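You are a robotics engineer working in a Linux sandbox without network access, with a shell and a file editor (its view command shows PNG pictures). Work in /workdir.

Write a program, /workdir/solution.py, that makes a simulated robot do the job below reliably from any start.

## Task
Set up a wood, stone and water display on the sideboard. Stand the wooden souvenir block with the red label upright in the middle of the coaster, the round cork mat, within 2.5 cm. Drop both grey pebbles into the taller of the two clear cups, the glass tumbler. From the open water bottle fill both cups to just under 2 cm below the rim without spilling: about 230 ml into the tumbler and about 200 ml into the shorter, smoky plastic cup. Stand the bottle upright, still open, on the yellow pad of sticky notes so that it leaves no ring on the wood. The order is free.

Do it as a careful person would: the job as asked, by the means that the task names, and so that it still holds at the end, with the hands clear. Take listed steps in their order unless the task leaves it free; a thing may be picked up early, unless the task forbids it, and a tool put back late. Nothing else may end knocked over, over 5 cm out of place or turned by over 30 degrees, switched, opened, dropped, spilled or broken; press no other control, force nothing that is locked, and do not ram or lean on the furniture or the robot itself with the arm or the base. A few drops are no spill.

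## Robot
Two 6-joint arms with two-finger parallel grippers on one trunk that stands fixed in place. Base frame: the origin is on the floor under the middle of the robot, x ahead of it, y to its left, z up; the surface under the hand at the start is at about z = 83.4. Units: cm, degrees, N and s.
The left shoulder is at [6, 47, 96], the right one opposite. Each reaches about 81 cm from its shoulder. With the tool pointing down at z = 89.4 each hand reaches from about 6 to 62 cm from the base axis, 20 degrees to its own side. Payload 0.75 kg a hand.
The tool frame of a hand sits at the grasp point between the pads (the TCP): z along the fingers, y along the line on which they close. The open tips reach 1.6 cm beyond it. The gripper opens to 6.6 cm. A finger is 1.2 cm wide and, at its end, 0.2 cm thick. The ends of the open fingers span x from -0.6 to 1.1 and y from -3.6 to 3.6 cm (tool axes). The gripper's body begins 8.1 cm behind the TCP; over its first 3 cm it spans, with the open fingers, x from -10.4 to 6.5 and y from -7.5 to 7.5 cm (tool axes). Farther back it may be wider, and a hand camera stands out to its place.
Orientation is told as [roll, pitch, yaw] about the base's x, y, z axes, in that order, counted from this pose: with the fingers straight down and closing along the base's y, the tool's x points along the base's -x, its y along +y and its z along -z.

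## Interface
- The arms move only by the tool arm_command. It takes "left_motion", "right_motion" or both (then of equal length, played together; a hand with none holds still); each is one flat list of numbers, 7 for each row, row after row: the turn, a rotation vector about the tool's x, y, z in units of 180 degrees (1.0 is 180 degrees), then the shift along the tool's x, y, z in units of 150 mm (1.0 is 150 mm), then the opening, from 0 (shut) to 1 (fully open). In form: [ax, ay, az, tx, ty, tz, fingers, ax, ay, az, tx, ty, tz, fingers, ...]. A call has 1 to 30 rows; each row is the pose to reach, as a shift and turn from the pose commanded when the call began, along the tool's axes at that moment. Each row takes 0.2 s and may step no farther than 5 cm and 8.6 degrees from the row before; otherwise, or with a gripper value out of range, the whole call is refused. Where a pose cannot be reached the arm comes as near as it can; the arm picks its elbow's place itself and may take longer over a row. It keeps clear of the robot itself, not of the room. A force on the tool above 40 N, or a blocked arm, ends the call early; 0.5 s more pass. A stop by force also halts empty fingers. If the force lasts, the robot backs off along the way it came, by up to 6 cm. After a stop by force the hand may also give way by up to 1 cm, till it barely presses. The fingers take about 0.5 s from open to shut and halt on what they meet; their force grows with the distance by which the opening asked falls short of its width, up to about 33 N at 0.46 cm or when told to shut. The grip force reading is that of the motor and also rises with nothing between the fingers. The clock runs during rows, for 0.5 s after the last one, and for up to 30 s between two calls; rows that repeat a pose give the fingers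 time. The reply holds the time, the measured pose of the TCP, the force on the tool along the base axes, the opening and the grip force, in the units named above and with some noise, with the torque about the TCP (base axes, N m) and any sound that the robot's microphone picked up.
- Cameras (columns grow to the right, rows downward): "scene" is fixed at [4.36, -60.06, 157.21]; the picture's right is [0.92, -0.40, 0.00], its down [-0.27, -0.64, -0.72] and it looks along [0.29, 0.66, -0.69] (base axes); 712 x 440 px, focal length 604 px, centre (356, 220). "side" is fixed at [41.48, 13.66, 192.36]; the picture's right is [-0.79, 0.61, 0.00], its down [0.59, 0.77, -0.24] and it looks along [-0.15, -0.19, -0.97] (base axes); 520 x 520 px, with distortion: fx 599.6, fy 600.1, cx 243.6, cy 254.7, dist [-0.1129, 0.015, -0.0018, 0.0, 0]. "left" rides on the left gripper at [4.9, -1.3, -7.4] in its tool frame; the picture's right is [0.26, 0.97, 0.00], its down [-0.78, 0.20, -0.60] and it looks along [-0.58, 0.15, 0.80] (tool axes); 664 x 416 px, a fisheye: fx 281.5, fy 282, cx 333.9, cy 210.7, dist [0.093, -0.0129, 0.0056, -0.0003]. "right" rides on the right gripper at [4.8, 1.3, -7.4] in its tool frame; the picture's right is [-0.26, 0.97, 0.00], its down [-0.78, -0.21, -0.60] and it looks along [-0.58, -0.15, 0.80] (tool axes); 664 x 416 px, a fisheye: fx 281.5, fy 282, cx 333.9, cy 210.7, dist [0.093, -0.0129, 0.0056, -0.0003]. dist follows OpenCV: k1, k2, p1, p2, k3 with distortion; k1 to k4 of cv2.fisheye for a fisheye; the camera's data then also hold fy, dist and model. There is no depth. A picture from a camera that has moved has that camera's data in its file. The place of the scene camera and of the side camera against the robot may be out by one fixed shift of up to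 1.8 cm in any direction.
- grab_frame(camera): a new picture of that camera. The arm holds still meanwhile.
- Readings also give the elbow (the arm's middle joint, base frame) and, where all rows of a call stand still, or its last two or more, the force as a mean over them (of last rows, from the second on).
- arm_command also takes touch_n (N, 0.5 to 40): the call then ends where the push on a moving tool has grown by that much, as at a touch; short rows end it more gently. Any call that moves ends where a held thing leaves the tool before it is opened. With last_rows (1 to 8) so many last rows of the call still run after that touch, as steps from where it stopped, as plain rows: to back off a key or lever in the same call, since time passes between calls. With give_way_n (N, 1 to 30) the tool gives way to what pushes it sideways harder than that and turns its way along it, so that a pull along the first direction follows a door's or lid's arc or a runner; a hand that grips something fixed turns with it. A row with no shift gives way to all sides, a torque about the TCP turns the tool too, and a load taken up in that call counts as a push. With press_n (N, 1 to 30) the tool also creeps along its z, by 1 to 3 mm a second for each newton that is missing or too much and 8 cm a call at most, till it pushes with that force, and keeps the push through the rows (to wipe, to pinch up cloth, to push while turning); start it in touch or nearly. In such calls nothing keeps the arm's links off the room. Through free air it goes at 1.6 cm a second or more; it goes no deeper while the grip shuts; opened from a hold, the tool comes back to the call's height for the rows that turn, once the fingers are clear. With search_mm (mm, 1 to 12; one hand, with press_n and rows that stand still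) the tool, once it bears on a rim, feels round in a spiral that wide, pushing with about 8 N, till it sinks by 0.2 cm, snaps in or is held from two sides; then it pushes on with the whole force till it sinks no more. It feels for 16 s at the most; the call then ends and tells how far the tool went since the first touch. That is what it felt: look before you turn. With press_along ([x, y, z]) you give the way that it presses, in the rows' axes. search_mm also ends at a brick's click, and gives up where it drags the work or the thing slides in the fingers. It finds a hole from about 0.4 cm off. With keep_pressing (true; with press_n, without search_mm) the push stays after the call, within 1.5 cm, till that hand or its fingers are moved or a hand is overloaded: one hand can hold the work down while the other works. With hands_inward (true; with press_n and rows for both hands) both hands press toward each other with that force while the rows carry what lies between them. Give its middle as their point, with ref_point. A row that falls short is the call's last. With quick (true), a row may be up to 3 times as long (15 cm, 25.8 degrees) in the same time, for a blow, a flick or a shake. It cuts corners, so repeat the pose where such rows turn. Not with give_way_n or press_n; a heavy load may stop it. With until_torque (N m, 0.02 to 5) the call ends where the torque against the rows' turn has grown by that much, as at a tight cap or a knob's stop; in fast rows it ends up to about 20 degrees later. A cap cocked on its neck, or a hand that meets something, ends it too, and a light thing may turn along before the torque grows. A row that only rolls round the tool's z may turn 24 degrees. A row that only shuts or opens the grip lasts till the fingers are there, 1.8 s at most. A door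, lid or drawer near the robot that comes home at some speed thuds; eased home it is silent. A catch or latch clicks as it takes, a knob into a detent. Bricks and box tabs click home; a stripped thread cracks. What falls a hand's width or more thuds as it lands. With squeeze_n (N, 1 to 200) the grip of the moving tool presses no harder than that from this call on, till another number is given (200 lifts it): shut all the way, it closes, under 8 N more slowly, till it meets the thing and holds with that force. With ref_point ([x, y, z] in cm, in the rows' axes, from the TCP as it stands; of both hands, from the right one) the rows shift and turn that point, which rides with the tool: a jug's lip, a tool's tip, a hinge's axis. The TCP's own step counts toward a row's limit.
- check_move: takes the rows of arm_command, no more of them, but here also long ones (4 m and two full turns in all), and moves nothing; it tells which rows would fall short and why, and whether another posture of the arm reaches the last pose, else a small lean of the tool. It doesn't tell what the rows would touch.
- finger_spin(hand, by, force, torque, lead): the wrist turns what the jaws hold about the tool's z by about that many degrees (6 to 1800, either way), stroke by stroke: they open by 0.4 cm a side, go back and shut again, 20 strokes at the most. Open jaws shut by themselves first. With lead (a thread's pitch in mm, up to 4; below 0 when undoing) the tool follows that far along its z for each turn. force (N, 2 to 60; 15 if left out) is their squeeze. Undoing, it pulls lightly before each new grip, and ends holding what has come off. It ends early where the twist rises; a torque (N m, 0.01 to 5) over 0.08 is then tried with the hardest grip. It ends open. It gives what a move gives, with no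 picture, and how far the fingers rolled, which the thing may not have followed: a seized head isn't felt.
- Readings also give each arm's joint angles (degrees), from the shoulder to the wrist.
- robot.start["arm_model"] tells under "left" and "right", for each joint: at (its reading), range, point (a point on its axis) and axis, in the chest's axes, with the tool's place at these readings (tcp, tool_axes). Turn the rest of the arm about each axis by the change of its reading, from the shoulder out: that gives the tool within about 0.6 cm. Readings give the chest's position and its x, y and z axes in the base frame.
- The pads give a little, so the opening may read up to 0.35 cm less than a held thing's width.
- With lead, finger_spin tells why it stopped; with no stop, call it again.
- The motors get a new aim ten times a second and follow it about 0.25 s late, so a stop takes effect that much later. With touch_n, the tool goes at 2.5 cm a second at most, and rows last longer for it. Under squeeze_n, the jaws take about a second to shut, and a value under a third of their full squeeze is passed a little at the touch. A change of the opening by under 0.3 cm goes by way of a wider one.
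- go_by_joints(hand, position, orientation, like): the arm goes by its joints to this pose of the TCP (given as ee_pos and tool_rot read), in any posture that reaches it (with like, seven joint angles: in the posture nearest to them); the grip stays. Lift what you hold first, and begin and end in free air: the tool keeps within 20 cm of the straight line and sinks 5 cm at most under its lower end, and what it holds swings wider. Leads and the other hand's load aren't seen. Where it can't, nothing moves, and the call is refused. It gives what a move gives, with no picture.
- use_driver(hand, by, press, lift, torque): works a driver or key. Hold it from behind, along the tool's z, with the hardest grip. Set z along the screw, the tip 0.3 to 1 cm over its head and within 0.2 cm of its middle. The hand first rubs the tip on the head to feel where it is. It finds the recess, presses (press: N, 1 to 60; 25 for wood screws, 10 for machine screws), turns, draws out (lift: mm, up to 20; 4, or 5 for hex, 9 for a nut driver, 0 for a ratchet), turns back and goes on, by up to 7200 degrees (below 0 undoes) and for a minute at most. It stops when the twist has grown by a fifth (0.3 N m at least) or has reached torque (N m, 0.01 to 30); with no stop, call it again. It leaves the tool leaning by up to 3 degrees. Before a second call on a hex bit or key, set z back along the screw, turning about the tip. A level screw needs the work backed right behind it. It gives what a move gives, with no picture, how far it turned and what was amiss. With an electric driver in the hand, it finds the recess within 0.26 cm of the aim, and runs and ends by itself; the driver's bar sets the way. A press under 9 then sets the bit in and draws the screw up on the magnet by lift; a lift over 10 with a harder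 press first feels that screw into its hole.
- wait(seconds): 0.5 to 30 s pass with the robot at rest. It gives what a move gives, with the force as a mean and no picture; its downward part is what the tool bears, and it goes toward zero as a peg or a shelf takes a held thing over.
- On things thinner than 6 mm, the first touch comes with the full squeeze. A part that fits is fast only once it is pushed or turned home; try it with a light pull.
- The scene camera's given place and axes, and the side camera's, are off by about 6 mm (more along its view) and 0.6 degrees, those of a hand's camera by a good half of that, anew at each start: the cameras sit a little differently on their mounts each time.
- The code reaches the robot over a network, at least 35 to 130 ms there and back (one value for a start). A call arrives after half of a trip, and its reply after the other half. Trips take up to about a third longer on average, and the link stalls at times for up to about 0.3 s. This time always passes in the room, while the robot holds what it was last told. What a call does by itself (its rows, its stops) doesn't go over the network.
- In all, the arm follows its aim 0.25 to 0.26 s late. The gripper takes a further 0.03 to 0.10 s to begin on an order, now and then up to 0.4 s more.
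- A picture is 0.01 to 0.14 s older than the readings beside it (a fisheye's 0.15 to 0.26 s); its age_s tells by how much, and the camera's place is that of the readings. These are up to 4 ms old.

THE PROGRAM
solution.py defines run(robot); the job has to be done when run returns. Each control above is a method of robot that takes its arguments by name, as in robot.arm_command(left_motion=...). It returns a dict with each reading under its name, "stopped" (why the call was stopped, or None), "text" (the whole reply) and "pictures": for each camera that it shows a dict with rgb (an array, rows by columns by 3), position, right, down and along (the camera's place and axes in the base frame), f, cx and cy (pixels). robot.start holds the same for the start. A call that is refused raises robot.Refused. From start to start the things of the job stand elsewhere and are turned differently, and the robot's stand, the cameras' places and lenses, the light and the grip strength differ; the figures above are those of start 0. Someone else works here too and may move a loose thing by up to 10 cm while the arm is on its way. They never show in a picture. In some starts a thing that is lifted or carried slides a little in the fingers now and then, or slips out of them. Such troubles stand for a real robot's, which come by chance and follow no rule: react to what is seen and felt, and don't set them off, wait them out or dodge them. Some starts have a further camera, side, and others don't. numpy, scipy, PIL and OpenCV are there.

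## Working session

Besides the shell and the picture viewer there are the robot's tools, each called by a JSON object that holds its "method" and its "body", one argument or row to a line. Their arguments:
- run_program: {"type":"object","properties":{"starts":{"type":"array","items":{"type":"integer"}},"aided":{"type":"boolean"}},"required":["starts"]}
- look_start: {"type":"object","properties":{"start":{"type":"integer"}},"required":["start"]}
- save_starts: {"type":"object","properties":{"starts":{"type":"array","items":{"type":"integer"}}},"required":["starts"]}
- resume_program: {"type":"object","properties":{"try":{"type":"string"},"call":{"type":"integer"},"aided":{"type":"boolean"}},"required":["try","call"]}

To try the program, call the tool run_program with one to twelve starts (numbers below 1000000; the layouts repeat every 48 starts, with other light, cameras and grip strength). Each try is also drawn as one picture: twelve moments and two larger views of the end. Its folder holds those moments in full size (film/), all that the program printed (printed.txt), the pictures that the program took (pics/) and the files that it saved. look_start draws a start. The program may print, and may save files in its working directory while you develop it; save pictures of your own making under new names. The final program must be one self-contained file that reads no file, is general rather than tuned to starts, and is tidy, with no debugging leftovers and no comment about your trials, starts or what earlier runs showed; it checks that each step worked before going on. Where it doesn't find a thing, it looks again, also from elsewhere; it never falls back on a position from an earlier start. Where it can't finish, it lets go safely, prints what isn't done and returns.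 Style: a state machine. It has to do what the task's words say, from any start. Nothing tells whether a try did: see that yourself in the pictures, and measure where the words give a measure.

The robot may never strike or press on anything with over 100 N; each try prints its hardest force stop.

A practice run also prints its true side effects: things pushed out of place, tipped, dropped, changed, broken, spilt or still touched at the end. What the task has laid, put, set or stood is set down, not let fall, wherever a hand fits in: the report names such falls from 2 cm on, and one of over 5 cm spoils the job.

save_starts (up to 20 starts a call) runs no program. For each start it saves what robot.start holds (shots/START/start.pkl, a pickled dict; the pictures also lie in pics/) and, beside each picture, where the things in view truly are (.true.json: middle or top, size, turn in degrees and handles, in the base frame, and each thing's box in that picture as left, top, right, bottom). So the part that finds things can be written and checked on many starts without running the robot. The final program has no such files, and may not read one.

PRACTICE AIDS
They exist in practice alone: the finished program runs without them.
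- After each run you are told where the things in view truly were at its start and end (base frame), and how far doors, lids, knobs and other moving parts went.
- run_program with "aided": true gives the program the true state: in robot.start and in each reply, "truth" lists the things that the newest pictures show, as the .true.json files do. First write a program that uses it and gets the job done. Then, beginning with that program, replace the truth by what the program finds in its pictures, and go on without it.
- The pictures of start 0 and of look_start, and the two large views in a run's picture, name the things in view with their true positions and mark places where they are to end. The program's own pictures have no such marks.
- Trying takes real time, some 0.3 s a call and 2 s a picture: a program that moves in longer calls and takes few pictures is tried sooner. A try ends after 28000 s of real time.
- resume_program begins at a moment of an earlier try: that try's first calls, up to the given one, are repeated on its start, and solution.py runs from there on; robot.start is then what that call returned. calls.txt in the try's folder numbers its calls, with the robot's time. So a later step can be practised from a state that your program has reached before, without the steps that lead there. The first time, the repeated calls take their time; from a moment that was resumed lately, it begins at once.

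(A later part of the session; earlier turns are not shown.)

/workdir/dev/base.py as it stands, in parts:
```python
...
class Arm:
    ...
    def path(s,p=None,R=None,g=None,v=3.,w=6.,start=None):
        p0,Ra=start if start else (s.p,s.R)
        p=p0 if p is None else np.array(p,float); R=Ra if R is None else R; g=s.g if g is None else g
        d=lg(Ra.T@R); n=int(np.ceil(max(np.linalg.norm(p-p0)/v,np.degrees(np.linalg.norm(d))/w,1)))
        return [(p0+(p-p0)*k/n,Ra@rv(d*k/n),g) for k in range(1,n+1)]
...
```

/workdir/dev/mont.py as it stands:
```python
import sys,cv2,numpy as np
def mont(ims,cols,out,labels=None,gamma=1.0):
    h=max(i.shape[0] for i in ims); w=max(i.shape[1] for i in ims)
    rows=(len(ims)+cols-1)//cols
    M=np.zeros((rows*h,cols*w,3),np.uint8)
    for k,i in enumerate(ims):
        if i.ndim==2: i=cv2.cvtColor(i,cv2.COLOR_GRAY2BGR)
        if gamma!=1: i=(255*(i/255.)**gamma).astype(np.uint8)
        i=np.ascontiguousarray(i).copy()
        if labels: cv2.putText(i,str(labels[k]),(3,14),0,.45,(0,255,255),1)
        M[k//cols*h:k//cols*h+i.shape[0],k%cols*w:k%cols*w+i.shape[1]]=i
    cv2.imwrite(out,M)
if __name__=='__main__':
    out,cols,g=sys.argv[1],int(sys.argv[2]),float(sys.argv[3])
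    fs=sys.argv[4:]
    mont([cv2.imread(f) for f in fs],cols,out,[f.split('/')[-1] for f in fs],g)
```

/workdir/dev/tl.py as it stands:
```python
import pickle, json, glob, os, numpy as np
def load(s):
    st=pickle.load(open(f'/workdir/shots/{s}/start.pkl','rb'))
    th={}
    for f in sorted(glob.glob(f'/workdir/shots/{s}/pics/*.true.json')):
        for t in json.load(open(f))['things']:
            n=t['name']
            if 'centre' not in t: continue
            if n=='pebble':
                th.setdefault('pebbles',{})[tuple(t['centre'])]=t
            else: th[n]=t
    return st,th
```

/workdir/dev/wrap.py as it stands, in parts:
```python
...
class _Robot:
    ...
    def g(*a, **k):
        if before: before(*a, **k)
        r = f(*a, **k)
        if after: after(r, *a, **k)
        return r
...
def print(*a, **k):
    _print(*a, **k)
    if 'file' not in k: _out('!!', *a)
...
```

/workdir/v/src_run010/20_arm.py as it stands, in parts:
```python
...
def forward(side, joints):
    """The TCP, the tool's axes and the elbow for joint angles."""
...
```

```bash
cd /workdir; grep -v "TEXT None" runs/011_start105/dev.txt | cut -c1-220; cat dev/wrap.py
```

```text
  0   0.0 == survey None
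 32  31.1     wall 0.68@[ 59. -25.] coaster 0.88@[34.6  7.8] block 0.67@[ 37.4 -11.9] trophy 0.51@[49.6 -8.3] chest 0.71@[50.6  7.5] bottle 0.63@[ 45.4 -45.3] tumbler 0.54@[ 35.6 -25.
 32  31.1    4] cup 0.56@[ 49.6 -18.3] pad 0.82@[ 53.7 -29.4] lid 0.47@[ 47.2 -52.7] pebble 1 0.77@[ 30.1 -33.8] pebble 2 0.64@[ 34.4 -38.9] lamp 0.49@[ 50.  -56.6]
 32  31.1    offsets [array([-0.6,  0.1,  0.3,  0.3,  1.8,  1.1]), array([ 0.5,  0. , -0.2, -0.7, -0.4,  2.1])]
 32  31.1 == pick_block block
 32  31.1    choice grasp the block cost 5.4 19 q [ 37.   8.  89.  13.  75. -58.]
 35  52.1    spot block v12 right range 27 scores [0.61 0.61 0.42] at [ 37.68 -11.89  83.26] by [ 0.33  0.06 -0.14] yaw 0 tilt 0.6
 41  59.5    grasp right err [-0.1   0.11 -0.3 ] 0.3deg F [-1. -1.  4.] w 1.48
 44  63.4 == place_block block
 44  63.4    choice set the block down cost 2.0 -0.25 q [ 60.  40.  53.   4.  74. -16.]
 44  63.4    choice watch the coaster cost 1.0 [-52.5  52.   26. ] q [ 57. -16. 136.  -8.  23.  11.]
 50  74.2    held v13 [-0.02  0.09  0.17  0.16] change [0. 0. 0.] [0. 0. 0.] tilt 0.3 w 0.95
 50  74.2    spot coaster v13 left range 26 scores [0.59 0.6  0.37] at [34.29  8.09 83.56] by [-0.26  0.34  0.16] yaw -0 tilt 0.4
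 61  83.8    touch_down right err [ 0.01 -0.03 -0.18] 0.2deg F [-11. -20.  -1.] w 0.96 above [ 0.01 -0.03  0.17]
 62  86.0    release right err [-0.02 -0.02 -0.38] 0.2deg F [ 8. 14.  4.] w 6.57
 63  88.5 == check_stand block
 63  88.5    choice look for the block cost 0.2 [82.5 70.  30. ] q [ 56.  18.  66.   9.  78. -27.]
 66  91.0    choice look for the block cost 0.3 [-60.  70.  30.] q [ 52. -11. 103.   3.  68.  -9.]
 69  93.5    refind block [14, 15]  0.62[34.6  8.9 -0.3] 0.61[34.5  8.9 -0.3]; 0.63[34.3  8.5 -0.3] 0.61[34.5  8.7 -0.3] 0.47[33.9  6.8 -0.3]; -> [34.31  8.47 -0.3 ] truth None
 69  93.5 == pick_pebble pebble 1
 69  93.5    choice grasp the pebble cost 1.0 [90. 80.  0.] q [ 20. -13. 131.  11.  60. -76.]
 74 103.6    spot pebble 1 v16 right range 17 scores [0.65 0.65 0.06] at [ 30.21 -34.    83.55] by [ 0.16 -0.2   0.15] yaw -0 tilt 0.1
 82 111.1    TEXT stopped in row 1 (right hand): the force on the tool passed its limit at 54 N (the readings are from after the stop); the commanded pose is now the measured one ['stops so far: 1, the hardest at 54 N', 
 82 112.1 !! Trouble: the right arm stopped: stopped in row 1 (right hand): the force on the tool passed its limit at 54 N (the readings are from after the stop); the commanded pose is now the measured one.
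 82 112.1 == recover pebble 1
 85 117.6 == pick_pebble pebble 1
 85 117.6    choice grasp the pebble cost 0.7 [90. 80.  0.] q [ 19. -13. 130.  11.  60. -76.]
 88 120.0    spot pebble 1 v17 right range 17 scores [ 0.66  0.66 -0.02] at [ 30.21 -34.    83.56] by [ 0.   -0.    0.16] yaw -0 tilt 0.1
 95 126.6    TEXT stopped in row 1 (right hand): the force on the tool passed its limit at 43 N (the readings are from after the stop); the commanded pose is now the measured one ['stops so far: 2, the hardest at 54 N', 
 95 127.8 !! Trouble: the right arm stopped: stopped in row 1 (right hand): the force on the tool passed its limit at 43 N (the readings are from after the stop); the commanded pose is now the measured one.
 95 127.8 == recover pebble 1
 98 133.2 == pick_pebble pebble 1
 98 133.2    choice grasp the pebble cost 0.7 [90. 80.  0.] q [ 19. -13. 130.  11.  60. -76.]
101 135.5    spot pebble 1 v18 right range 17 scores [0.66 0.66 0.06] at [ 30.22 -33.99  83.53] by [0.01 0.01 0.13] yaw -0 tilt 0.1
108 142.2    TEXT stopped in row 1 (right hand): the force on the tool passed its limit at 47 N (the readings are from after the stop); the commanded pose is now the measured one ['stops so far: 3, the hardest at 54 N', 
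108 143.2 !! Trouble: the right arm stopped: stopped in row 1 (right hand): the force on the tool passed its limit at 47 N (the readings are from after the stop); the commanded pose is now the measured one.
108 143.2 == recover pebble 1
111 148.8 == pick_pebble pebble 1
111 148.8    choice grasp the pebble cost 0.7 [90. 80.  0.] q [ 19. -13. 130.  11.  60. -76.]
114 151.1    spot pebble 1 v19 right range 17 scores [0.66 0.66 0.01] at [ 30.24 -33.93  83.49] by [0.01 0.07 0.09] yaw -0 tilt 0.1
121 157.8    TEXT stopped in row 1 (right hand): the force on the tool passed its limit at 49 N (the readings are from after the stop); the commanded pose is now the measured one ['stops so far: 4, the hardest at 54 N', 
121 158.9 !! Trouble: the right arm stopped: stopped in row 1 (right hand): the force on the tool passed its limit at 49 N (the readings are from after the stop); the commanded pose is now the measured one.
121 158.9 == recover pebble 1
124 164.4 == pick_pebble pebble 1
124 164.4    choice grasp the pebble cost 0.7 [90. 80.  0.] q [ 19. -13. 130.  11.  60. -76.]
127 166.7    spot pebble 1 v20 right range 17 scores [0.65 0.65 0.03] at [ 30.23 -33.99  83.55] by [-0.01 -0.06  0.15] yaw 0 tilt 0.1
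134 173.4    TEXT stopped in row 1 (right hand): the force on the tool passed its limit at 47 N (the readings are from after the stop); the commanded pose is now the measured one ['stops so far: 5, the hardest at 54 N', 
134 174.5 !! Trouble: the right arm stopped: stopped in row 1 (right hand): the force on the tool passed its limit at 47 N (the readings are from after the stop); the commanded pose is now the measured one.
134 174.5 == recover pebble 1
137 179.9 == pick_pebble pebble 2
137 179.9    choice grasp the pebble cost 0.2 [127.5  90.    0. ] q [  17.   -7.  123.    0.   64. -111.]
140 183.2    spot pebble 2 v21 right range 17 scores [0.42 0.49 0.12] at [ 34.69 -39.22  83.51] by [ 0.29 -0.32  0.11] yaw 0 tilt 0.0
147 189.9    TEXT stopped in row 1 (right hand): the force on the tool passed its limit at 44 N (the readings are from after the stop); the commanded pose is now the measured one ['stops so far: 6, the hardest at 54 N', 
147 191.2 !! Trouble: the right arm stopped: stopped in row 1 (right hand): the force on the tool passed its limit at 44 N (the readings are from after the stop); the commanded pose is now the measured one.
147 191.2 == recover pebble 2
150 196.7 == pick_pebble pebble 2
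150 196.7    choice grasp the pebble cost 0.1 [127.5  90.    0. ] q [  16.   -6.  123.    0.   64. -112.]
153 199.2    spot pebble 2 v22 right range 17 scores [0.46 0.46 0.01] at [ 34.69 -39.31  83.45] by [-0.01 -0.09  0.05] yaw 0 tilt 0.0
160 205.9    TEXT stopped in row 1 (right hand): the force on the tool passed its limit at 43 N (the readings are from after the stop); the commanded pose is now the measured one ['stops so far: 7, the hardest at 54 N', 
160 207.1 !! Trouble: the right arm stopped: stopped in row 1 (right hand): the force on the tool passed its limit at 43 N (the readings are from after the stop); the commanded pose is now the measured one.
160 207.1 == recover pebble 2
163 212.6 == pick_pebble pebble 2
163 212.6    choice grasp the pebble cost 0.1 [127.5  90.    0. ] q [  16.   -6.  123.    0.   64. -112.]
166 215.3    spot pebble 2 v23 right range 18 scores [0.48 0.48 0.15] at [ 34.73 -39.24  83.53] by [0.04 0.06 0.13] yaw 0 tilt 0.0
174 223.7    touch_down right err [ 0.08  0.07 -0.07] 0.4deg F [-3. -2.  7.] w 4.61 above [0.08 0.07 0.02]
176 227.1    grasp right err [ 0.06  0.07 -0.09] 0.2deg F [ 1. -1.  7.] w 1.74
178 228.1    TEXT stopped in row 7 (right hand): the held thing left the tool; the commanded pose is now the measured one ['stops so far: 7, the hardest at 54 N', 'stopped in row 7 (right hand): the held thing left the t
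178 230.9 !! Trouble: the right arm stopped: stopped in row 7 (right hand): the held thing left the tool; the commanded pose is now the measured one.
178 230.9 == recover pebble 2
179 232.3    release right err [-0.03  0.1   0.  ] 0.0deg F [2. 2. 0.] w 6.58
181 235.8    choice look for the pebble 2 cost 0.2 [97.5 70.  30. ] q [ -20.   -8.  107.   18.   90. -119.]
184 239.3    choice look for the pebble 2 cost 0.7 [22.5 70.  30. ] q [  8. -50. 136.   5.  74. -15.]
187 244.3    refind pebble 2 [24, 25]  0.52[ 34.7 -42.9   0. ] 0.28[ 27.8 -40.2   0. ] 0.25[ 37.1 -46.8   0. ]; -> [ 34.73 -42.86   0.  ] truth None
187 244.3 == pick_pebble pebble 2
187 244.3    choice grasp the pebble cost 0.5 [135.  90.   0.] q [   9.   -8.  124.    0.   64. -126.]
191 252.4    spot pebble 2 v26 right range 17 scores [0.49 0.43 0.28] at [ 34.77 -42.74  83.53] by [0.04 0.12 0.13] yaw 0 tilt 0.0
199 260.9    touch_down right err [-0.    0.04 -0.03] 0.5deg F [-7. -3.  7.] w 4.62 above [-0.    0.04 -0.01]
201 264.3    grasp right err [ 0.    0.12 -0.04] 0.4deg F [-3. -1.  7.] w 1.98
203 267.4 == drop_pebble pebble 2
203 267.4    choice reach into the tumbler cost 0.2 [165.  90.] q [  37.    2.  100.    0.   78. -128.]
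206 270.7    spot tumbler v27 right range 23 scores [0.57 0.57 0.13] at [ 35.88 -25.52  83.39] by [ 0.28 -0.12 -0.01] yaw -0 tilt 0.1
209 275.9    release right err [-0.12  0.03  0.02] 0.4deg F [ 1.  2. -0.] w 2.95
210 278.2 == check_pebble pebble 2
212 279.0    spot tumbler v28 right range 22 scores [0.7  0.7  0.22] at [ 35.89 -25.5   83.21] by [ 0.    0.02 -0.19] yaw -0 tilt 0.4
212 279.0    inside v28 1
212 279.0 == pick_bottle tumbler
212 279.0    choice grasp the bottle cost 0.0 -0.61 q [ 29.  14. 139.  71. -70. -26.]
218 291.0    spot bottle v29 right range 21 scores [0.6  0.6  0.56] at [ 45.01 -45.71  83.29] by [-0.34 -0.36 -0.11] yaw -0 tilt 0.6
225 298.3    spot bottle v30 right range 15 scores [0.51 0.53 0.23] at [ 45.33 -45.9   83.18] by [ 0.32 -0.19 -0.22] yaw -0 tilt 0.1
231 307.2    grasp right err [0.05 0.02 0.08] 0.4deg F [2. 3. 6.] w 5.76
234 311.5 == aim_bottle tumbler
236 312.3    held v31 [0.57 0.41 0.51 0.43] change [ 0.06 -0.16  0.16] [-0.6 -1.5 -0. ] tilt 1.2 w 5.76
236 312.3    choice pour into the tumbler cost 1.3 [ 0.  78.   1.2] q [  7.  -5. 151. -93. -73.  82.]
236 312.3    choice watch the tumbler cost 1.0 [-82.5  45.   22. ] q [ 61.  43.  51.  21.  45. -31.]
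240 322.1    spot tumbler v32 left range 25 scores [0.52 0.52 0.33] at [ 35.57 -25.08  83.37] by [-0.32  0.43 -0.03] yaw -0 tilt 0.1
245 336.2    held v33 [0.52 0.47 0.45 0.39] change [-0.2   0.09  0.03] [0.  0.1 0. ] tilt 44.2 w 5.78
247 337.5    spot tumbler v34 left range 25 scores [0.53 0.53 0.15] at [ 35.51 -25.05  83.38] by [-0.05  0.04 -0.02] yaw -0 tilt 0.3
247 337.5 == pour tumbler
261 349.2    level v35 tilt 74.9  peak 2.20 (0.37) est 2.10+-0.22 bias 0.2 ease 24 content 455 prior 1.98 
265 352.1    level v36 tilt 78.5  peak 3.40 (0.40) est 3.28+-0.25 bias 1.0 ease 26 content 413 prior 3.01 
269 355.3    level v37 tilt 80.6  peak 4.05 (0.38) est 4.11+-0.19 bias 0.8 ease 26 content 380 prior 4.22 
273 358.2    level v38 tilt 82.4  peak 4.90 (0.34) est 4.91+-0.18 bias 0.7 ease 25 content 350 prior 4.97 
277 361.0    level v39 tilt 84.5  peak 5.70 (0.30) est 5.73+-0.17 bias 0.7 ease 25 content 316 prior 5.76 
280 363.0    level v40 tilt 85.0  peak 6.40 (0.29) est 6.37+-0.15 bias 0.7 ease 25 content 291 prior 6.35 
283 365.1    level v41 tilt 85.1  peak 6.90 (0.39) est 6.91+-0.13 bias 0.6 ease 25 content 269 prior 6.93 
288 370.0 == check_level tumbler
290 371.6    level v42 tilt 70.3  peak 7.30 (0.48) est 7.30+-0.09 bias 0.5 ease 26 content 252 prior 7.36 calm
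291 374.7 == aim_bottle cup
293 375.5    held v43 [0.46 0.45 0.36 0.33] change [-0.34  0.29 -0.06] [1.1 1.3 0. ] tilt 48.1 w 5.77
293 375.5    choice pour into the cup cost 3.1 [105.  -78.    2.5] q [ 26.  10. 127.  17. -32. -59.]
293 375.5    choice watch the cup cost 1.3 [-37.5  45.   26. ] q [ 67.  38.  59. -29.  46.  43.]
296 380.5    spot cup v44 left range 27 scores [0.37 0.37 0.05] at [ 48.88 -17.96  83.51] by [-0.67  0.39  0.11] yaw -0 tilt 0.4
301 393.0    held v45 [0.52 0.41 0.37 0.38] change [ 0.61 -0.33  0.12] [-1.  -2.1  0. ] tilt 45.3 w 5.74
303 394.2    spot cup v46 left range 26 scores [0.47 0.49 0.25] at [ 48.97 -18.12  83.55] by [ 0.09 -0.16  0.15] yaw -0 tilt 0.1
303 394.2 == pour cup
308 401.3    level v47 tilt 88.2  peak 1.15 (0.39) est 0.91+-0.28 bias 0.1 ease 26 content 235 prior 0.86 
312 404.3    level v48 tilt 89.9  peak 2.10 (0.35) est 1.99+-0.50 bias -0.1 ease 25 content 200 prior 1.98 
316 407.1    level v49 tilt 91.3  peak 3.00 (0.41) est 3.01+-0.37 bias 0.3 ease 26 content 160 prior 2.96 
320 409.9    level v50 tilt 93.2  peak 3.90 (0.50) est 3.91+-0.16 bias 0.3 ease 26 content 123 prior 3.96 
323 411.9    level v51 tilt 94.0  peak 4.40 (0.58) est 4.45+-0.12 bias 0.2 ease 26 content 101 prior 4.53 
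326 413.8    level v52 tilt 94.9  peak 5.00 (0.61) est 4.98+-0.09 bias 0.2 ease 25 content 80 prior 5.00 
329 415.9    level v53 tilt 95.0  peak 5.35 (0.52) est 5.36+-0.11 bias 0.1 ease 25 content 64 prior 5.38 
332 419.1 == check_level cup
334 420.8    level v54 tilt 80.5  peak 5.55 (0.71) est 5.57+-0.07 bias 0.1 ease 26 content 54 prior 5.61 calm
335 424.3 == place_bottle bottle
335 424.3    choice stand the bottle on the pad cost 0.0 0.52 q [ 14.  17. 127. -23. -45.  13.]
335 424.3    choice watch the pad cost 2.7 [-37.5  36.   35. ] q [ 74.  45.  56. -47.  41.  63.]
339 430.2    spot pad v55 left range 35 scores [0.52 0.52 0.52] at [ 53.59 -29.52  83.62] by [-0.06 -0.12  0.22] yaw 71 tilt 0.4
341 431.3    held v56 [0.54 0.46 0.41 0.41] change [ 0.09 -0.    0.01] [ 0.  -0.3 -0. ] tilt 0.3 w 5.71
353 441.5    touch_down right err [ 0.09  0.11 -0.06] 0.9deg F [ 7.  3. -1.] w 5.71 above [0.09 0.11 0.02]
354 442.7    release right err [-0.06  0.08 -0.4 ] 0.1deg F [5. 1. 0.] w 6.59
356 447.0 == check_stand bottle
356 447.0    choice look for the bottle cost 0.6 [15. 70. 30.] q [25. -5. 84. -3. 80. 10.]
361 453.2    choice look for the bottle cost 1.3 [-37.5  70.   30. ] q [ 41.  22.  48. -20. 105.  72.]
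364 458.3    refind bottle [57, 58]  0.59[ 54.  -29.4   0. ]; 0.65[ 53.6 -29.3   0. ]; -> [ 53.56 -29.28   0.  ] truth None
364 458.3 == finish None
366 467.8 !! Not done: drop one pebble into the tumbler.
366 467.8 real 1785 s, cpu 39 s, pictures 59


# ======== DEV WRAPPER (not part of the final program)
import pickle, time, traceback
np.set_printoptions(precision=2, suppress=True, linewidth=200)
LOG = dict(views=[], events=[], moves=[])
DEV = dict(state=None, truth=None, job=None, calls=0, last={})
TRUE_NAMES = {'block': 'wooden souvenir block', 'bottle': 'water bottle', 'cup': 'clear pen cup', 'pad': 'sticky notes', 'trophy': 'brass trophy', 'chest': 'keepsake chest'}
def _out(*a):
    with open('dev.txt', 'a') as f: print('%3d %5.1f' % (DEV['calls'], max(h.time for h in DEV['job'].hands) if DEV['job'] else 0), *a, file=f)
def _true(name, near):
    c = [t for t in DEV['truth'] or [] if t['name'] == TRUE_NAMES.get(name, kind_of(name)) and 'centre' in t]
    if not c: return None
    t = min(c, key=lambda t: flat_distance(t['centre'], near)); p = np.array(t['centre'][:2] + [t['foot_top_z'][0]], float)
    if name == 'block': p += about(2, np.radians(t['yaw'] + 90)) @ [0, .9, 0]
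    return p, t
class _Robot:
    def __init__(s, r): s.r = r; s.start = r.start; s.Refused = r.Refused; DEV['truth'] = r.start.get('truth')
    def __getattr__(s, n):
        def call(**k):
            rep = getattr(s.r, n)(**k); DEV['calls'] += 1
            if n == 'grab_frame':
                DEV['truth'] = rep.get('truth'); DEV['pic'] = DEV.get('pic', -1) + 1
                for t in DEV['truth'] or []:
                    if 'size' in t and 'centre' in t:
                        key = t['name'] + str(round(max(t['size'][:2]), 0) if t['name'] == 'pebble' else ''); old = DEV['last'].get(key)
                        held = any(h.load and TRUE_NAMES.get(h.load, kind_of(h.load)) == t['name'] for h in DEV['job'].hands)
                        if old and not held and np.linalg.norm(np.subtract(old, t['centre'])) > .25: _out('   TRUTH MOVED', key, old, '->', t['centre'], 'tilt', t['tilt'])
                        DEV['last'][key] = t['centre']
            else:
                extra = [l for l in rep['text'].split('\n') if l.strip() and not l.startswith(('left_', 'right_', 'chest', 't:', 'right joints', 'left joints'))]
                if extra or rep['stopped']: _out('   TEXT', rep['stopped'], extra)
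            return rep
        return call
def _wrap(cls, name, after=None, before=None):
    f = getattr(cls, name)
    def g(*a, **k):
        if before: before(*a, **k)
        r = f(*a, **k)
        if after: after(r, *a, **k)
        return r
    g.__name__ = name; setattr(cls, name, g)
def _state(n):
    def b(job): DEV['state'] = n; DEV['job'] = job; _out('==', n, job.task)
    _wrap(Job, n, before=b)
for _n in 'survey recover pick_block place_block pick_pebble drop_pebble check_pebble pick_bottle aim_bottle pour check_level place_bottle check_stand put_back finish'.split():
    if hasattr(Job, _n): _state(_n)
def _view(v, hand, pic):
    job = DEV['job']; v.number = len(LOG['views']); DEV['views'] = DEV.get('views', []) + [v] if DEV['state'] == 'survey' else DEV.get('views', [])
    LOG['views'].append(dict(side=v.side, joints=v.joints, mount=dict(v.mount.__dict__), width=hand.width, offsets=hand.offsets.copy(), pic=DEV.get('pic', -1), state=DEV['state'], task=job.task,
        truth=DEV['truth'], places={k: p.copy() for k, p in job.scene.places.items()}, t=max(h.time for h in job.hands), call=DEV['calls'], loads={h.side: (h.load, h.grip, h.joints) for h in job.hands}))
_wrap(Hand, 'view_of', _view)
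def _survey(r, S, views):
    DEV.pop('found')
    for v in views: LOG['views'][v.number].update(place=v.camera.place, axes=v.camera.axes)
    o = ''
    for n, p in S.places.items():
        t = [e for w in LOG['views'] for e in w['truth'] or []]; keep = DEV['truth']; DEV['truth'] = t; t = _true(n, p); DEV['truth'] = keep
        o += ' %s %.2f%s' % (n, SHAPES[kind_of(n)].likeness(views, p[None], .16)[0], (p[:2] - t[0][:2]).round(1) if t else '@%s' % p[:2].round(1))
    _out('  ', o[:170]); _out('  ', o[170:]); _out('   offsets', [np.degrees(h.offsets).round(1) for h in DEV['job'].hands])
_wrap(Scene, 'survey', _survey)
_wrap(Scene, 'candidates', lambda r, *a, **k: DEV.update(found=(DEV.get('found', '') if DEV['state'] != 'survey' else '') + ''.join(' %.2f%s' % (s, p.round(1)) for s, p in r[:3]) + ';'))
def _spot(r, S, name, view):
    t = _true(name, S.places[name]); LOG['events'].append(dict(kind='spot', name=name, view=view.number, result=r))
    _out('   spot', name, 'v%d' % view.number, view.side, 'range %.0f' % np.linalg.norm(view.camera.place - on_table(S.places[name])), 'scores', np.array(DEV['scores'][-3:]),
         *(('err', r[0] - t[0]) if r and t else ('at', r[0], 'by', r[0] - S.frame(name)[0]) if r else ('NONE',)), *(('yaw %.0f tilt %.1f' % (heading_of(r[1][:, 0]), tilt_of(r[1])),) if r else ()))
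_wrap(Shape, 'likeness', lambda r, *a, **k: DEV.update(scores=DEV.get('scores', [])[-4:] + [r[0]]) if len(r) == 1 else None)
def _refind(r, S, name, views, reach, **k):
    t = _true(name, S.places[name]); _out('   refind', name, [v.number for v in views], DEV.pop('found'), '->', S.places[name], 'truth', t and t[0])
_wrap(Scene, 'refind', _refind)
_wrap(Scene, 'spot', _spot)
def _cmd(hand, *a, **k): pass
_command = Hand.command
def command(hand, aims, **k):
    try: return _command(hand, aims, **k)
    finally: LOG['moves'].append(dict(side=hand.side, call=DEV['calls'], t=hand.time, state=DEV['state'], aim=hand.aim.copy(), readings=hand.readings.copy(), target=hand.target.copy(), offsets=hand.offsets.copy(), width=hand.width, force=hand.force, rows=len(aims)))
Hand.command = command
def _err(hand): return 'err %s %.1fdeg F %s w %.2f' % (hand.pose[0] - hand.goal[0], np.degrees(np.linalg.norm(turn_of(hand.pose[1] @ hand.goal[1].T))), hand.force.round(0), hand.width)
for _n in ('touch_down', 'grasp', 'release'):
    _wrap(Hand, _n, lambda r, hand, *a, _n=_n, **k: _out('  ', _n, hand.side, _err(hand), *(('above %s' % (hand.pose[0] - a[0]),) if _n == 'touch_down' else ())))
def _held(r, hand, view):
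    g, s = DEV['grip'], hand.grip; o, ax = hand.held_pose(); t = _true(hand.load, o); mid = o + ax @ ([0, 0, 10.65] if hand.load == 'bottle' else [0, -.9, 6.25])
    LOG['events'].append(dict(kind='held', name=hand.load, view=view.number, grip=g, seen=s, frame=(o, ax)))
    _out('   held v%d' % view.number, np.array(DEV['scores'][-4:]), 'change', g[1].T @ (s[0] - g[0]), np.degrees(turn_of(g[1].T @ s[1])).round(1), 'tilt %.1f' % tilt_of(ax), 'w %.2f' % hand.width, *(('true tilt', t[1]['tilt'], 'centre err', mid - t[1]['centre']) if t else ()))
_wrap(Hand, 'check_grip', _held, lambda hand, view: DEV.update(grip=hand.grip))
_wrap(Scene, 'pebbles_inside', lambda r, S, view: _out('   inside v%d' % view.number, r))
def _gauge(r, G, name, view, origin, axes): LOG['events'].append(dict(kind='gauge', name=name, view=view.number, origin=origin, axes=axes))
_wrap(Gauge, '__init__', _gauge)
def _weigh(r, W, name, levels, scores, calm):
    h = DEV['job'].right; t = _true('bottle', h.pose[0])
    _out('   level v%d' % (len(LOG['views']) - 1), 'tilt %.1f' % tilt_of(h.held_pose()[1]), t[1]['tilt'] if t else '', 'peak %.2f (%.2f)' % (levels[np.argmax(scores)], scores.max()), 'est %.2f+-%.2f' % (level_of(name, np.median(W.poured[name])), level_of(name, W.poured[name]).std()), 'bias %.1f ease %.0f content %.0f' % (W.bias.mean(), W.ease.mean(), W.content.mean()), 'prior %.2f' % DEV['prior'], 'calm' if calm else '')
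    LOG['events'].append(dict(kind='weigh', name=name, view=len(LOG['views']) - 1))
_wrap(Water, 'weigh', _weigh, lambda W, name, *a, **k: DEV.update(prior=level_of(name, np.median(W.poured[name]))))
_wrap(Water, 'run', lambda r, W, name, *a: LOG['events'].append(dict(kind='run', name=name, args=a, t=DEV['job'].right.time)))
_or = Choice.or_trouble
def or_trouble(c, what): _out('   choice', what, 'cost %.1f' % c.cost, np.round(c.values, 2), 'q', np.degrees(c.joints[0]).round(0)); return _or(c, what)
Choice.or_trouble = or_trouble
_print = print
def print(*a, **k):
    _print(*a, **k)
    if 'file' not in k: _out('!!', *a)
def run(robot):
    t0 = time.time()
    try: Job(_Robot(robot)).run()
    except Exception: print(traceback.format_exc())
    finally:
        pickle.dump(LOG, open('log.pkl', 'wb')); _out('real %.0f s, cpu %.0f s, pictures %d' % (time.time() - t0, time.process_time(), len(LOG['views'])))
```

```bash
cd /workdir; cat dev/t31.py; cat > dev/t40.py <<'E'
import sys; sys.path.insert(0,'dev')
from lib import *
d=sys.argv[1]; a,b=int(sys.argv[2]),int(sys.argv[3])
log=pickle.load(open(f'runs/{d}/log.pkl','rb'))
for m in log['moves']:
    if a<=m['call']<=b:
        s=m['side']; p=forward(s,m['readings']+m['offsets'])[0]; g=forward(s,m['target'])[0]; am=forward(s,m['aim']+m['offsets'])[0]
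        print(m['call'],'%.1f'%m['t'],s[0],m['state'],'pose',p.round(2),'goal',g.round(2),'aim',am.round(2),'F',m['force'].round(0),'w %.2f'%m['width'],'dq',np.degrees(m['readings']-m['aim']).round(1),m['rows'])
E
python dev/t40.py 011_start105 74 83;  python dev/t40.py 011_start105 153 179; python dev/t40.py 011_start105 191 203
```

```text
# touch-down traces
exec(open('/workdir/dev/lib.py').read())
for d in sys.argv[1:]:
  for dd in sorted(glob.glob('runs/'+d)):
    R=Run(dd[5:]); M={m['call']:m for m in R.log['moves']}
    for l in open(dd+'/dev.txt'):
        if ' touch_down ' in l:
            c=int(l.split()[0]); ms=[M[k] for k in range(c-9,c+1) if k in M and M[k]['side']==M[c]['side']]
            z=lambda m,k:forward(m['side'],m[k]+m['offsets'])[0][2]
            print(R.name[:3],R.start,M[c]['state'][:9],' '.join('%.1f/%+.1f/%d'%(z(m,'readings')-z(ms[-1],'readings'),z(m,'aim')-z(m,'readings'),m['force'][2]) for m in ms),l.split('above')[1].strip())
75 105.5 r pick_pebble pose [ 30.55 -34.39  89.24] goal [ 30.21 -34.27  88.72] aim [ 30.21 -34.27  88.72] F [ 2. -1.  7.] w 4.60 dq [-0.3 -0.7 -0.4 -0.3  0.3 -0. ] 5
76 106.4 r pick_pebble pose [ 30.21 -34.28  88.77] goal [ 30.21 -34.27  88.72] aim [ 29.93 -34.18  88.3 ] F [ 1. -1.  8.] w 4.60 dq [-0.3 -0.8 -0.2 -0.2  0.1 -0.1] 1
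77 107.8 r pick_pebble pose [ 30.24 -33.86  86.53] goal [ 30.21 -33.83  86.46] aim [ 29.89 -33.77  86.05] F [ 2. -0.  8.] w 4.60 dq [-0.3 -0.9 -0.2 -0.3  0.1  0.1] 4
78 108.6 r pick_pebble pose [ 30.21 -33.85  86.06] goal [ 30.21 -33.83  86.06] aim [ 29.88 -33.76  85.63] F [ 2. -1.  8.] w 4.60 dq [-0.3 -0.8 -0.2 -0.2 -0.   0. ] 1
79 109.4 r pick_pebble pose [ 30.29 -33.83  85.76] goal [ 30.21 -33.83  85.66] aim [ 29.88 -33.76  85.23] F [2. 1. 8.] w 4.60 dq [-0.3 -1.  -0.2 -0.2 -0.1  0. ] 1
80 110.3 r pick_pebble pose [ 30.1  -33.75  85.3 ] goal [ 30.21 -33.83  85.26] aim [ 29.85 -33.76  84.8 ] F [-2. -5.  8.] w 4.60 dq [-0.1 -0.8 -0.4 -0.4  0.5  0.5] 1
81 111.1 r pick_pebble pose [ 30.22 -33.75  85.25] goal [ 30.21 -33.83  84.86] aim [ 29.87 -33.79  84.39] F [-6. -4. 26.] w 4.41 dq [ 0.  -1.3 -0.7 -0.8  1.1  0.9] 1
82 112.1 r pick_pebble pose [ 30.16 -33.72  85.26] goal [ 30.16 -33.72  85.26] aim [ 30.16 -33.72  85.26] F [-6. -2.  6.] w 4.57 dq [0. 0. 0. 0. 0. 0.] 1
83 114.4 r recover pose [ 29.95 -35.27  92.25] goal [ 30.21 -35.22  93.14] aim [ 30.21 -35.22  93.14] F [  2.   1. -10.] w 4.69 dq [ 0.1  1.2  0.7 -0.  -0.6  0.2] 8
154 201.2 r pick_pebble pose [ 34.39 -38.94  88.66] goal [ 34.41 -38.95  88.55] aim [ 34.41 -38.95  88.55] F [2. 1. 7.] w 4.66 dq [ 0.1 -0.1 -0.1 -0.1  0.3  0.2] 5
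155 202.6 r pick_pebble pose [ 34.39 -38.99  86.37] goal [ 34.41 -38.95  86.25] aim [ 34.41 -38.95  86.25] F [1. 1. 6.] w 4.66 dq [-0.  -0.1 -0.2 -0.1  0.5 -0.1] 4
156 203.4 r pick_pebble pose [ 34.45 -38.94  85.98] goal [ 34.41 -38.95  85.85] aim [ 34.42 -38.94  85.81] F [2. 2. 7.] w 4.66 dq [-0.  -0.1 -0.3  0.   0.5 -0.1] 1
157 204.2 r pick_pebble pose [ 34.45 -38.95  85.45] goal [ 34.41 -38.95  85.45] aim [ 34.41 -38.94  85.37] F [1. 1. 8.] w 4.66 dq [-0.   0.1 -0.3  0.   0.5 -0.1] 1
158 205.1 r pick_pebble pose [ 34.47 -38.94  85.13] goal [ 34.41 -38.95  85.05] aim [ 34.39 -38.94  84.97] F [ 1.  1. 11.] w 4.62 dq [-0.  -0.  -0.4  0.   0.5 -0.3] 1
159 205.9 r pick_pebble pose [ 34.51 -38.93  85.09] goal [ 34.41 -38.95  84.65] aim [ 34.37 -38.95  84.55] F [-0.  1. 23.] w 4.54 dq [-0.1 -0.6 -0.6  0.   1.1 -0.3] 1
160 207.1 r pick_pebble pose [ 34.68 -38.83  85.15] goal [ 34.68 -38.83  85.15] aim [ 34.68 -38.83  85.15] F [4. 1. 3.] w 5.08 dq [0. 0. 0. 0. 0. 0.] 1
161 209.3 r recover pose [ 34.05 -39.06  92.22] goal [ 34.41 -38.95  93.05] aim [ 34.41 -38.95  93.05] F [-0. -0. -8.] w 4.57 dq [-0.   1.   0.7  0.  -0.3 -0.1] 8
162 211.7 r recover pose [ 34.41 -38.99 104.11] goal [ 34.41 -38.95 105.05] aim [ 34.41 -38.95 105.05] F [ 1.  1. -8.] w 4.57 dq [-0.   1.3  0.6 -0.1 -0.   0.2] 9
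164 214.5 r pick_pebble pose [ 34.52 -38.96  93.53] goal [ 34.41 -38.95  93.2 ] aim [ 34.41 -38.95  93.2 ] F [1. 0. 6.] w 4.57 dq [-0.   0.  -0.7 -0.1  0.9  0.1] 4
165 215.3 r pick_pebble pose [ 34.47 -38.97  93.39] goal [ 34.41 -38.95  93.2 ] aim [ 34.41 -38.95  93.2 ] F [1. 1. 6.] w 4.57 dq [-0.   0.1 -0.5 -0.1  0.7  0.1] 1
167 217.2 r pick_pebble pose [ 34.54 -38.95  88.82] goal [ 34.45 -38.89  88.63] aim [ 34.45 -38.89  88.63] F [1. 1. 7.] w 4.57 dq [-0.1 -0.  -0.4 -0.1  0.6 -0.1] 5
168 218.7 r pick_pebble pose [ 34.49 -38.96  86.39] goal [ 34.45 -38.89  86.33] aim [ 34.45 -38.89  86.33] F [ 2. -0.  7.] w 4.57 dq [-0.1  0.1 -0.3 -0.1  0.5 -0.2] 4
169 219.5 r pick_pebble pose [ 34.48 -38.96  85.99] goal [ 34.45 -38.89  85.93] aim [ 34.44 -38.86  85.91] F [2. 0. 7.] w 4.57 dq [-0.2 -0.1 -0.  -0.1  0.1 -0.2] 1
170 220.4 r pick_pebble pose [ 34.56 -38.83  85.7 ] goal [ 34.45 -38.89  85.53] aim [ 34.43 -38.84  85.49] F [ 3. -0.  7.] w 4.57 dq [ 0.  -0.2 -0.2 -0.1  0.2 -0.2] 1
171 221.2 r pick_pebble pose [ 34.49 -38.85  85.2 ] goal [ 34.45 -38.89  85.13] aim [ 34.4  -38.86  85.04] F [3. 0. 6.] w 4.57 dq [ 0.  -0.3 -0.  -0.1 -0.1 -0.2] 1
172 222.0 r pick_pebble pose [ 34.51 -38.87  85.14] goal [ 34.45 -38.89  84.73] aim [ 34.39 -38.87  84.62] F [-8. -2. 17.] w 4.56 dq [ 0.1 -0.8 -0.2 -0.3  0.6 -0.1] 1
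173 222.8 r pick_pebble pose [ 34.6  -38.79  85.14] goal [ 34.45 -38.89  84.33] aim [ 34.37 -38.87  84.1 ] F [-7. -2. 36.] w 4.72 dq [ 0.2 -1.6 -0.5 -0.3  1.3  0.1] 1
174 223.7 r pick_pebble pose [ 34.53 -38.81  85.14] goal [ 34.45 -38.89  85.22] aim [ 34.37 -38.87  84.99] F [-3. -2.  7.] w 4.61 dq [ 0.2 -0.3  0.  -0.3 -0.3  0.2] 1
175 226.1 r pick_pebble pose [ 34.51 -38.82  85.13] goal [ 34.45 -38.89  85.22] aim [ 34.37 -38.87  84.99] F [-0.  1.  7.] w 1.74 dq [ 0.1 -0.2 -0.1 -0.1 -0.1 -0.1] 2
176 227.1 r pick_pebble pose [ 34.51 -38.82  85.13] goal [ 34.45 -38.89  85.22] aim [ 34.37 -38.87  84.99] F [ 1. -1.  7.] w 1.74 dq [ 0.1 -0.2 -0.1 -0.1 -0.1 -0.1] 2
177 228.1 r pick_pebble pose [ 33.95 -39.01  85.18] goal [ 34.45 -38.89  86.22] aim [ 34.38 -38.87  85.98] F [-0. -0. -6.] w 1.73 dq [ 0.1  1.2  0.5 -0.2 -0.4 -0.1] 2
178 230.9 r pick_pebble pose [ 33.98 -38.97  91.77] goal [ 33.98 -38.97  91.77] aim [ 33.98 -38.97  91.77] F [3. 2. 1.] w 0.00 dq [0. 0. 0. 0. 0. 0.] 7
179 232.3 r recover pose [ 33.95 -38.87  91.77] goal [ 33.98 -38.97  91.77] aim [ 33.98 -38.97  91.77] F [2. 2. 0.] w 6.58 dq [0.2 0.  0.  0.  0.  0.2] 2
192 254.3 r pick_pebble pose [ 34.42 -42.49  88.74] goal [ 34.46 -42.43  88.63] aim [ 34.46 -42.43  88.63] F [2. 0. 6.] w 4.63 dq [-0.2 -0.2  0.   0.2  0.2 -0.3] 5
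193 255.7 r pick_pebble pose [ 34.58 -42.42  86.47] goal [ 34.46 -42.43  86.33] aim [ 34.46 -42.43  86.33] F [1. 1. 8.] w 4.63 dq [-0.1 -0.1 -0.3  0.2  0.2 -0.4] 4
194 256.5 r pick_pebble pose [ 34.47 -42.48  85.98] goal [ 34.46 -42.43  85.93] aim [ 34.42 -42.43  85.89] F [ 1. -1.  7.] w 4.63 dq [-0.3 -0.2 -0.   0.3  0.  -0.5] 1
195 257.4 r pick_pebble pose [ 34.43 -42.49  85.54] goal [ 34.46 -42.43  85.53] aim [ 34.42 -42.41  85.47] F [1. 0. 6.] w 4.63 dq [-0.2  0.  -0.2  0.2  0.4 -0.5] 1
196 258.2 r pick_pebble pose [ 34.46 -42.39  85.15] goal [ 34.46 -42.43  85.13] aim [ 34.42 -42.39  85.07] F [-0. -0.  8.] w 4.63 dq [-0.1  0.2 -0.4  0.2  0.6 -0.3] 1
197 259.1 r pick_pebble pose [ 34.52 -42.38  85.12] goal [ 34.46 -42.43  84.73] aim [ 34.42 -42.4   84.67] F [ 1. -1. 23.] w 4.50 dq [ 0.  -0.8 -0.2 -0.   0.5 -0.1] 1
198 260.1 r pick_pebble pose [ 34.56 -42.37  85.05] goal [ 34.46 -42.43  84.33] aim [ 34.4  -42.42  84.15] F [-8. -2. 36.] w 4.39 dq [ 0.1 -1.6 -0.2 -0.1  0.9 -0.1] 1
199 260.9 r pick_pebble pose [ 34.46 -42.39  85.12] goal [ 34.46 -42.43  85.15] aim [ 34.4  -42.42  84.97] F [-7. -3.  7.] w 4.62 dq [ 0.1 -0.4  0.1 -0.1 -0.2 -0.2] 1
200 263.3 r pick_pebble pose [ 34.46 -42.31  85.11] goal [ 34.46 -42.43  85.15] aim [ 34.4  -42.42  84.97] F [-4. -2.  6.] w 1.98 dq [ 0.3 -0.3  0.  -0.2 -0.1  0.5] 2
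201 264.3 r pick_pebble pose [ 34.46 -42.31  85.11] goal [ 34.46 -42.43  85.15] aim [ 34.4  -42.42  84.97] F [-3. -1.  7.] w 1.98 dq [ 0.3 -0.3  0.  -0.2 -0.1  0.5] 2
202 265.4 r pick_pebble pose [ 33.78 -42.45  85.15] goal [ 34.46 -42.43  86.15] aim [ 34.41 -42.42  85.96] F [-2.  1. -7.] w 1.98 dq [ 0.3  1.2  0.6 -0.3 -0.   0.6] 2
203 267.4 r pick_pebble pose [ 33.96 -42.49  91.7 ] goal [ 34.46 -42.43  93.13] aim [ 34.46 -42.41  92.93] F [  1.   1. -10.] w 1.98 dq [ 0.2  1.7  0.8 -0.3 -0.3  0.4] 7
```

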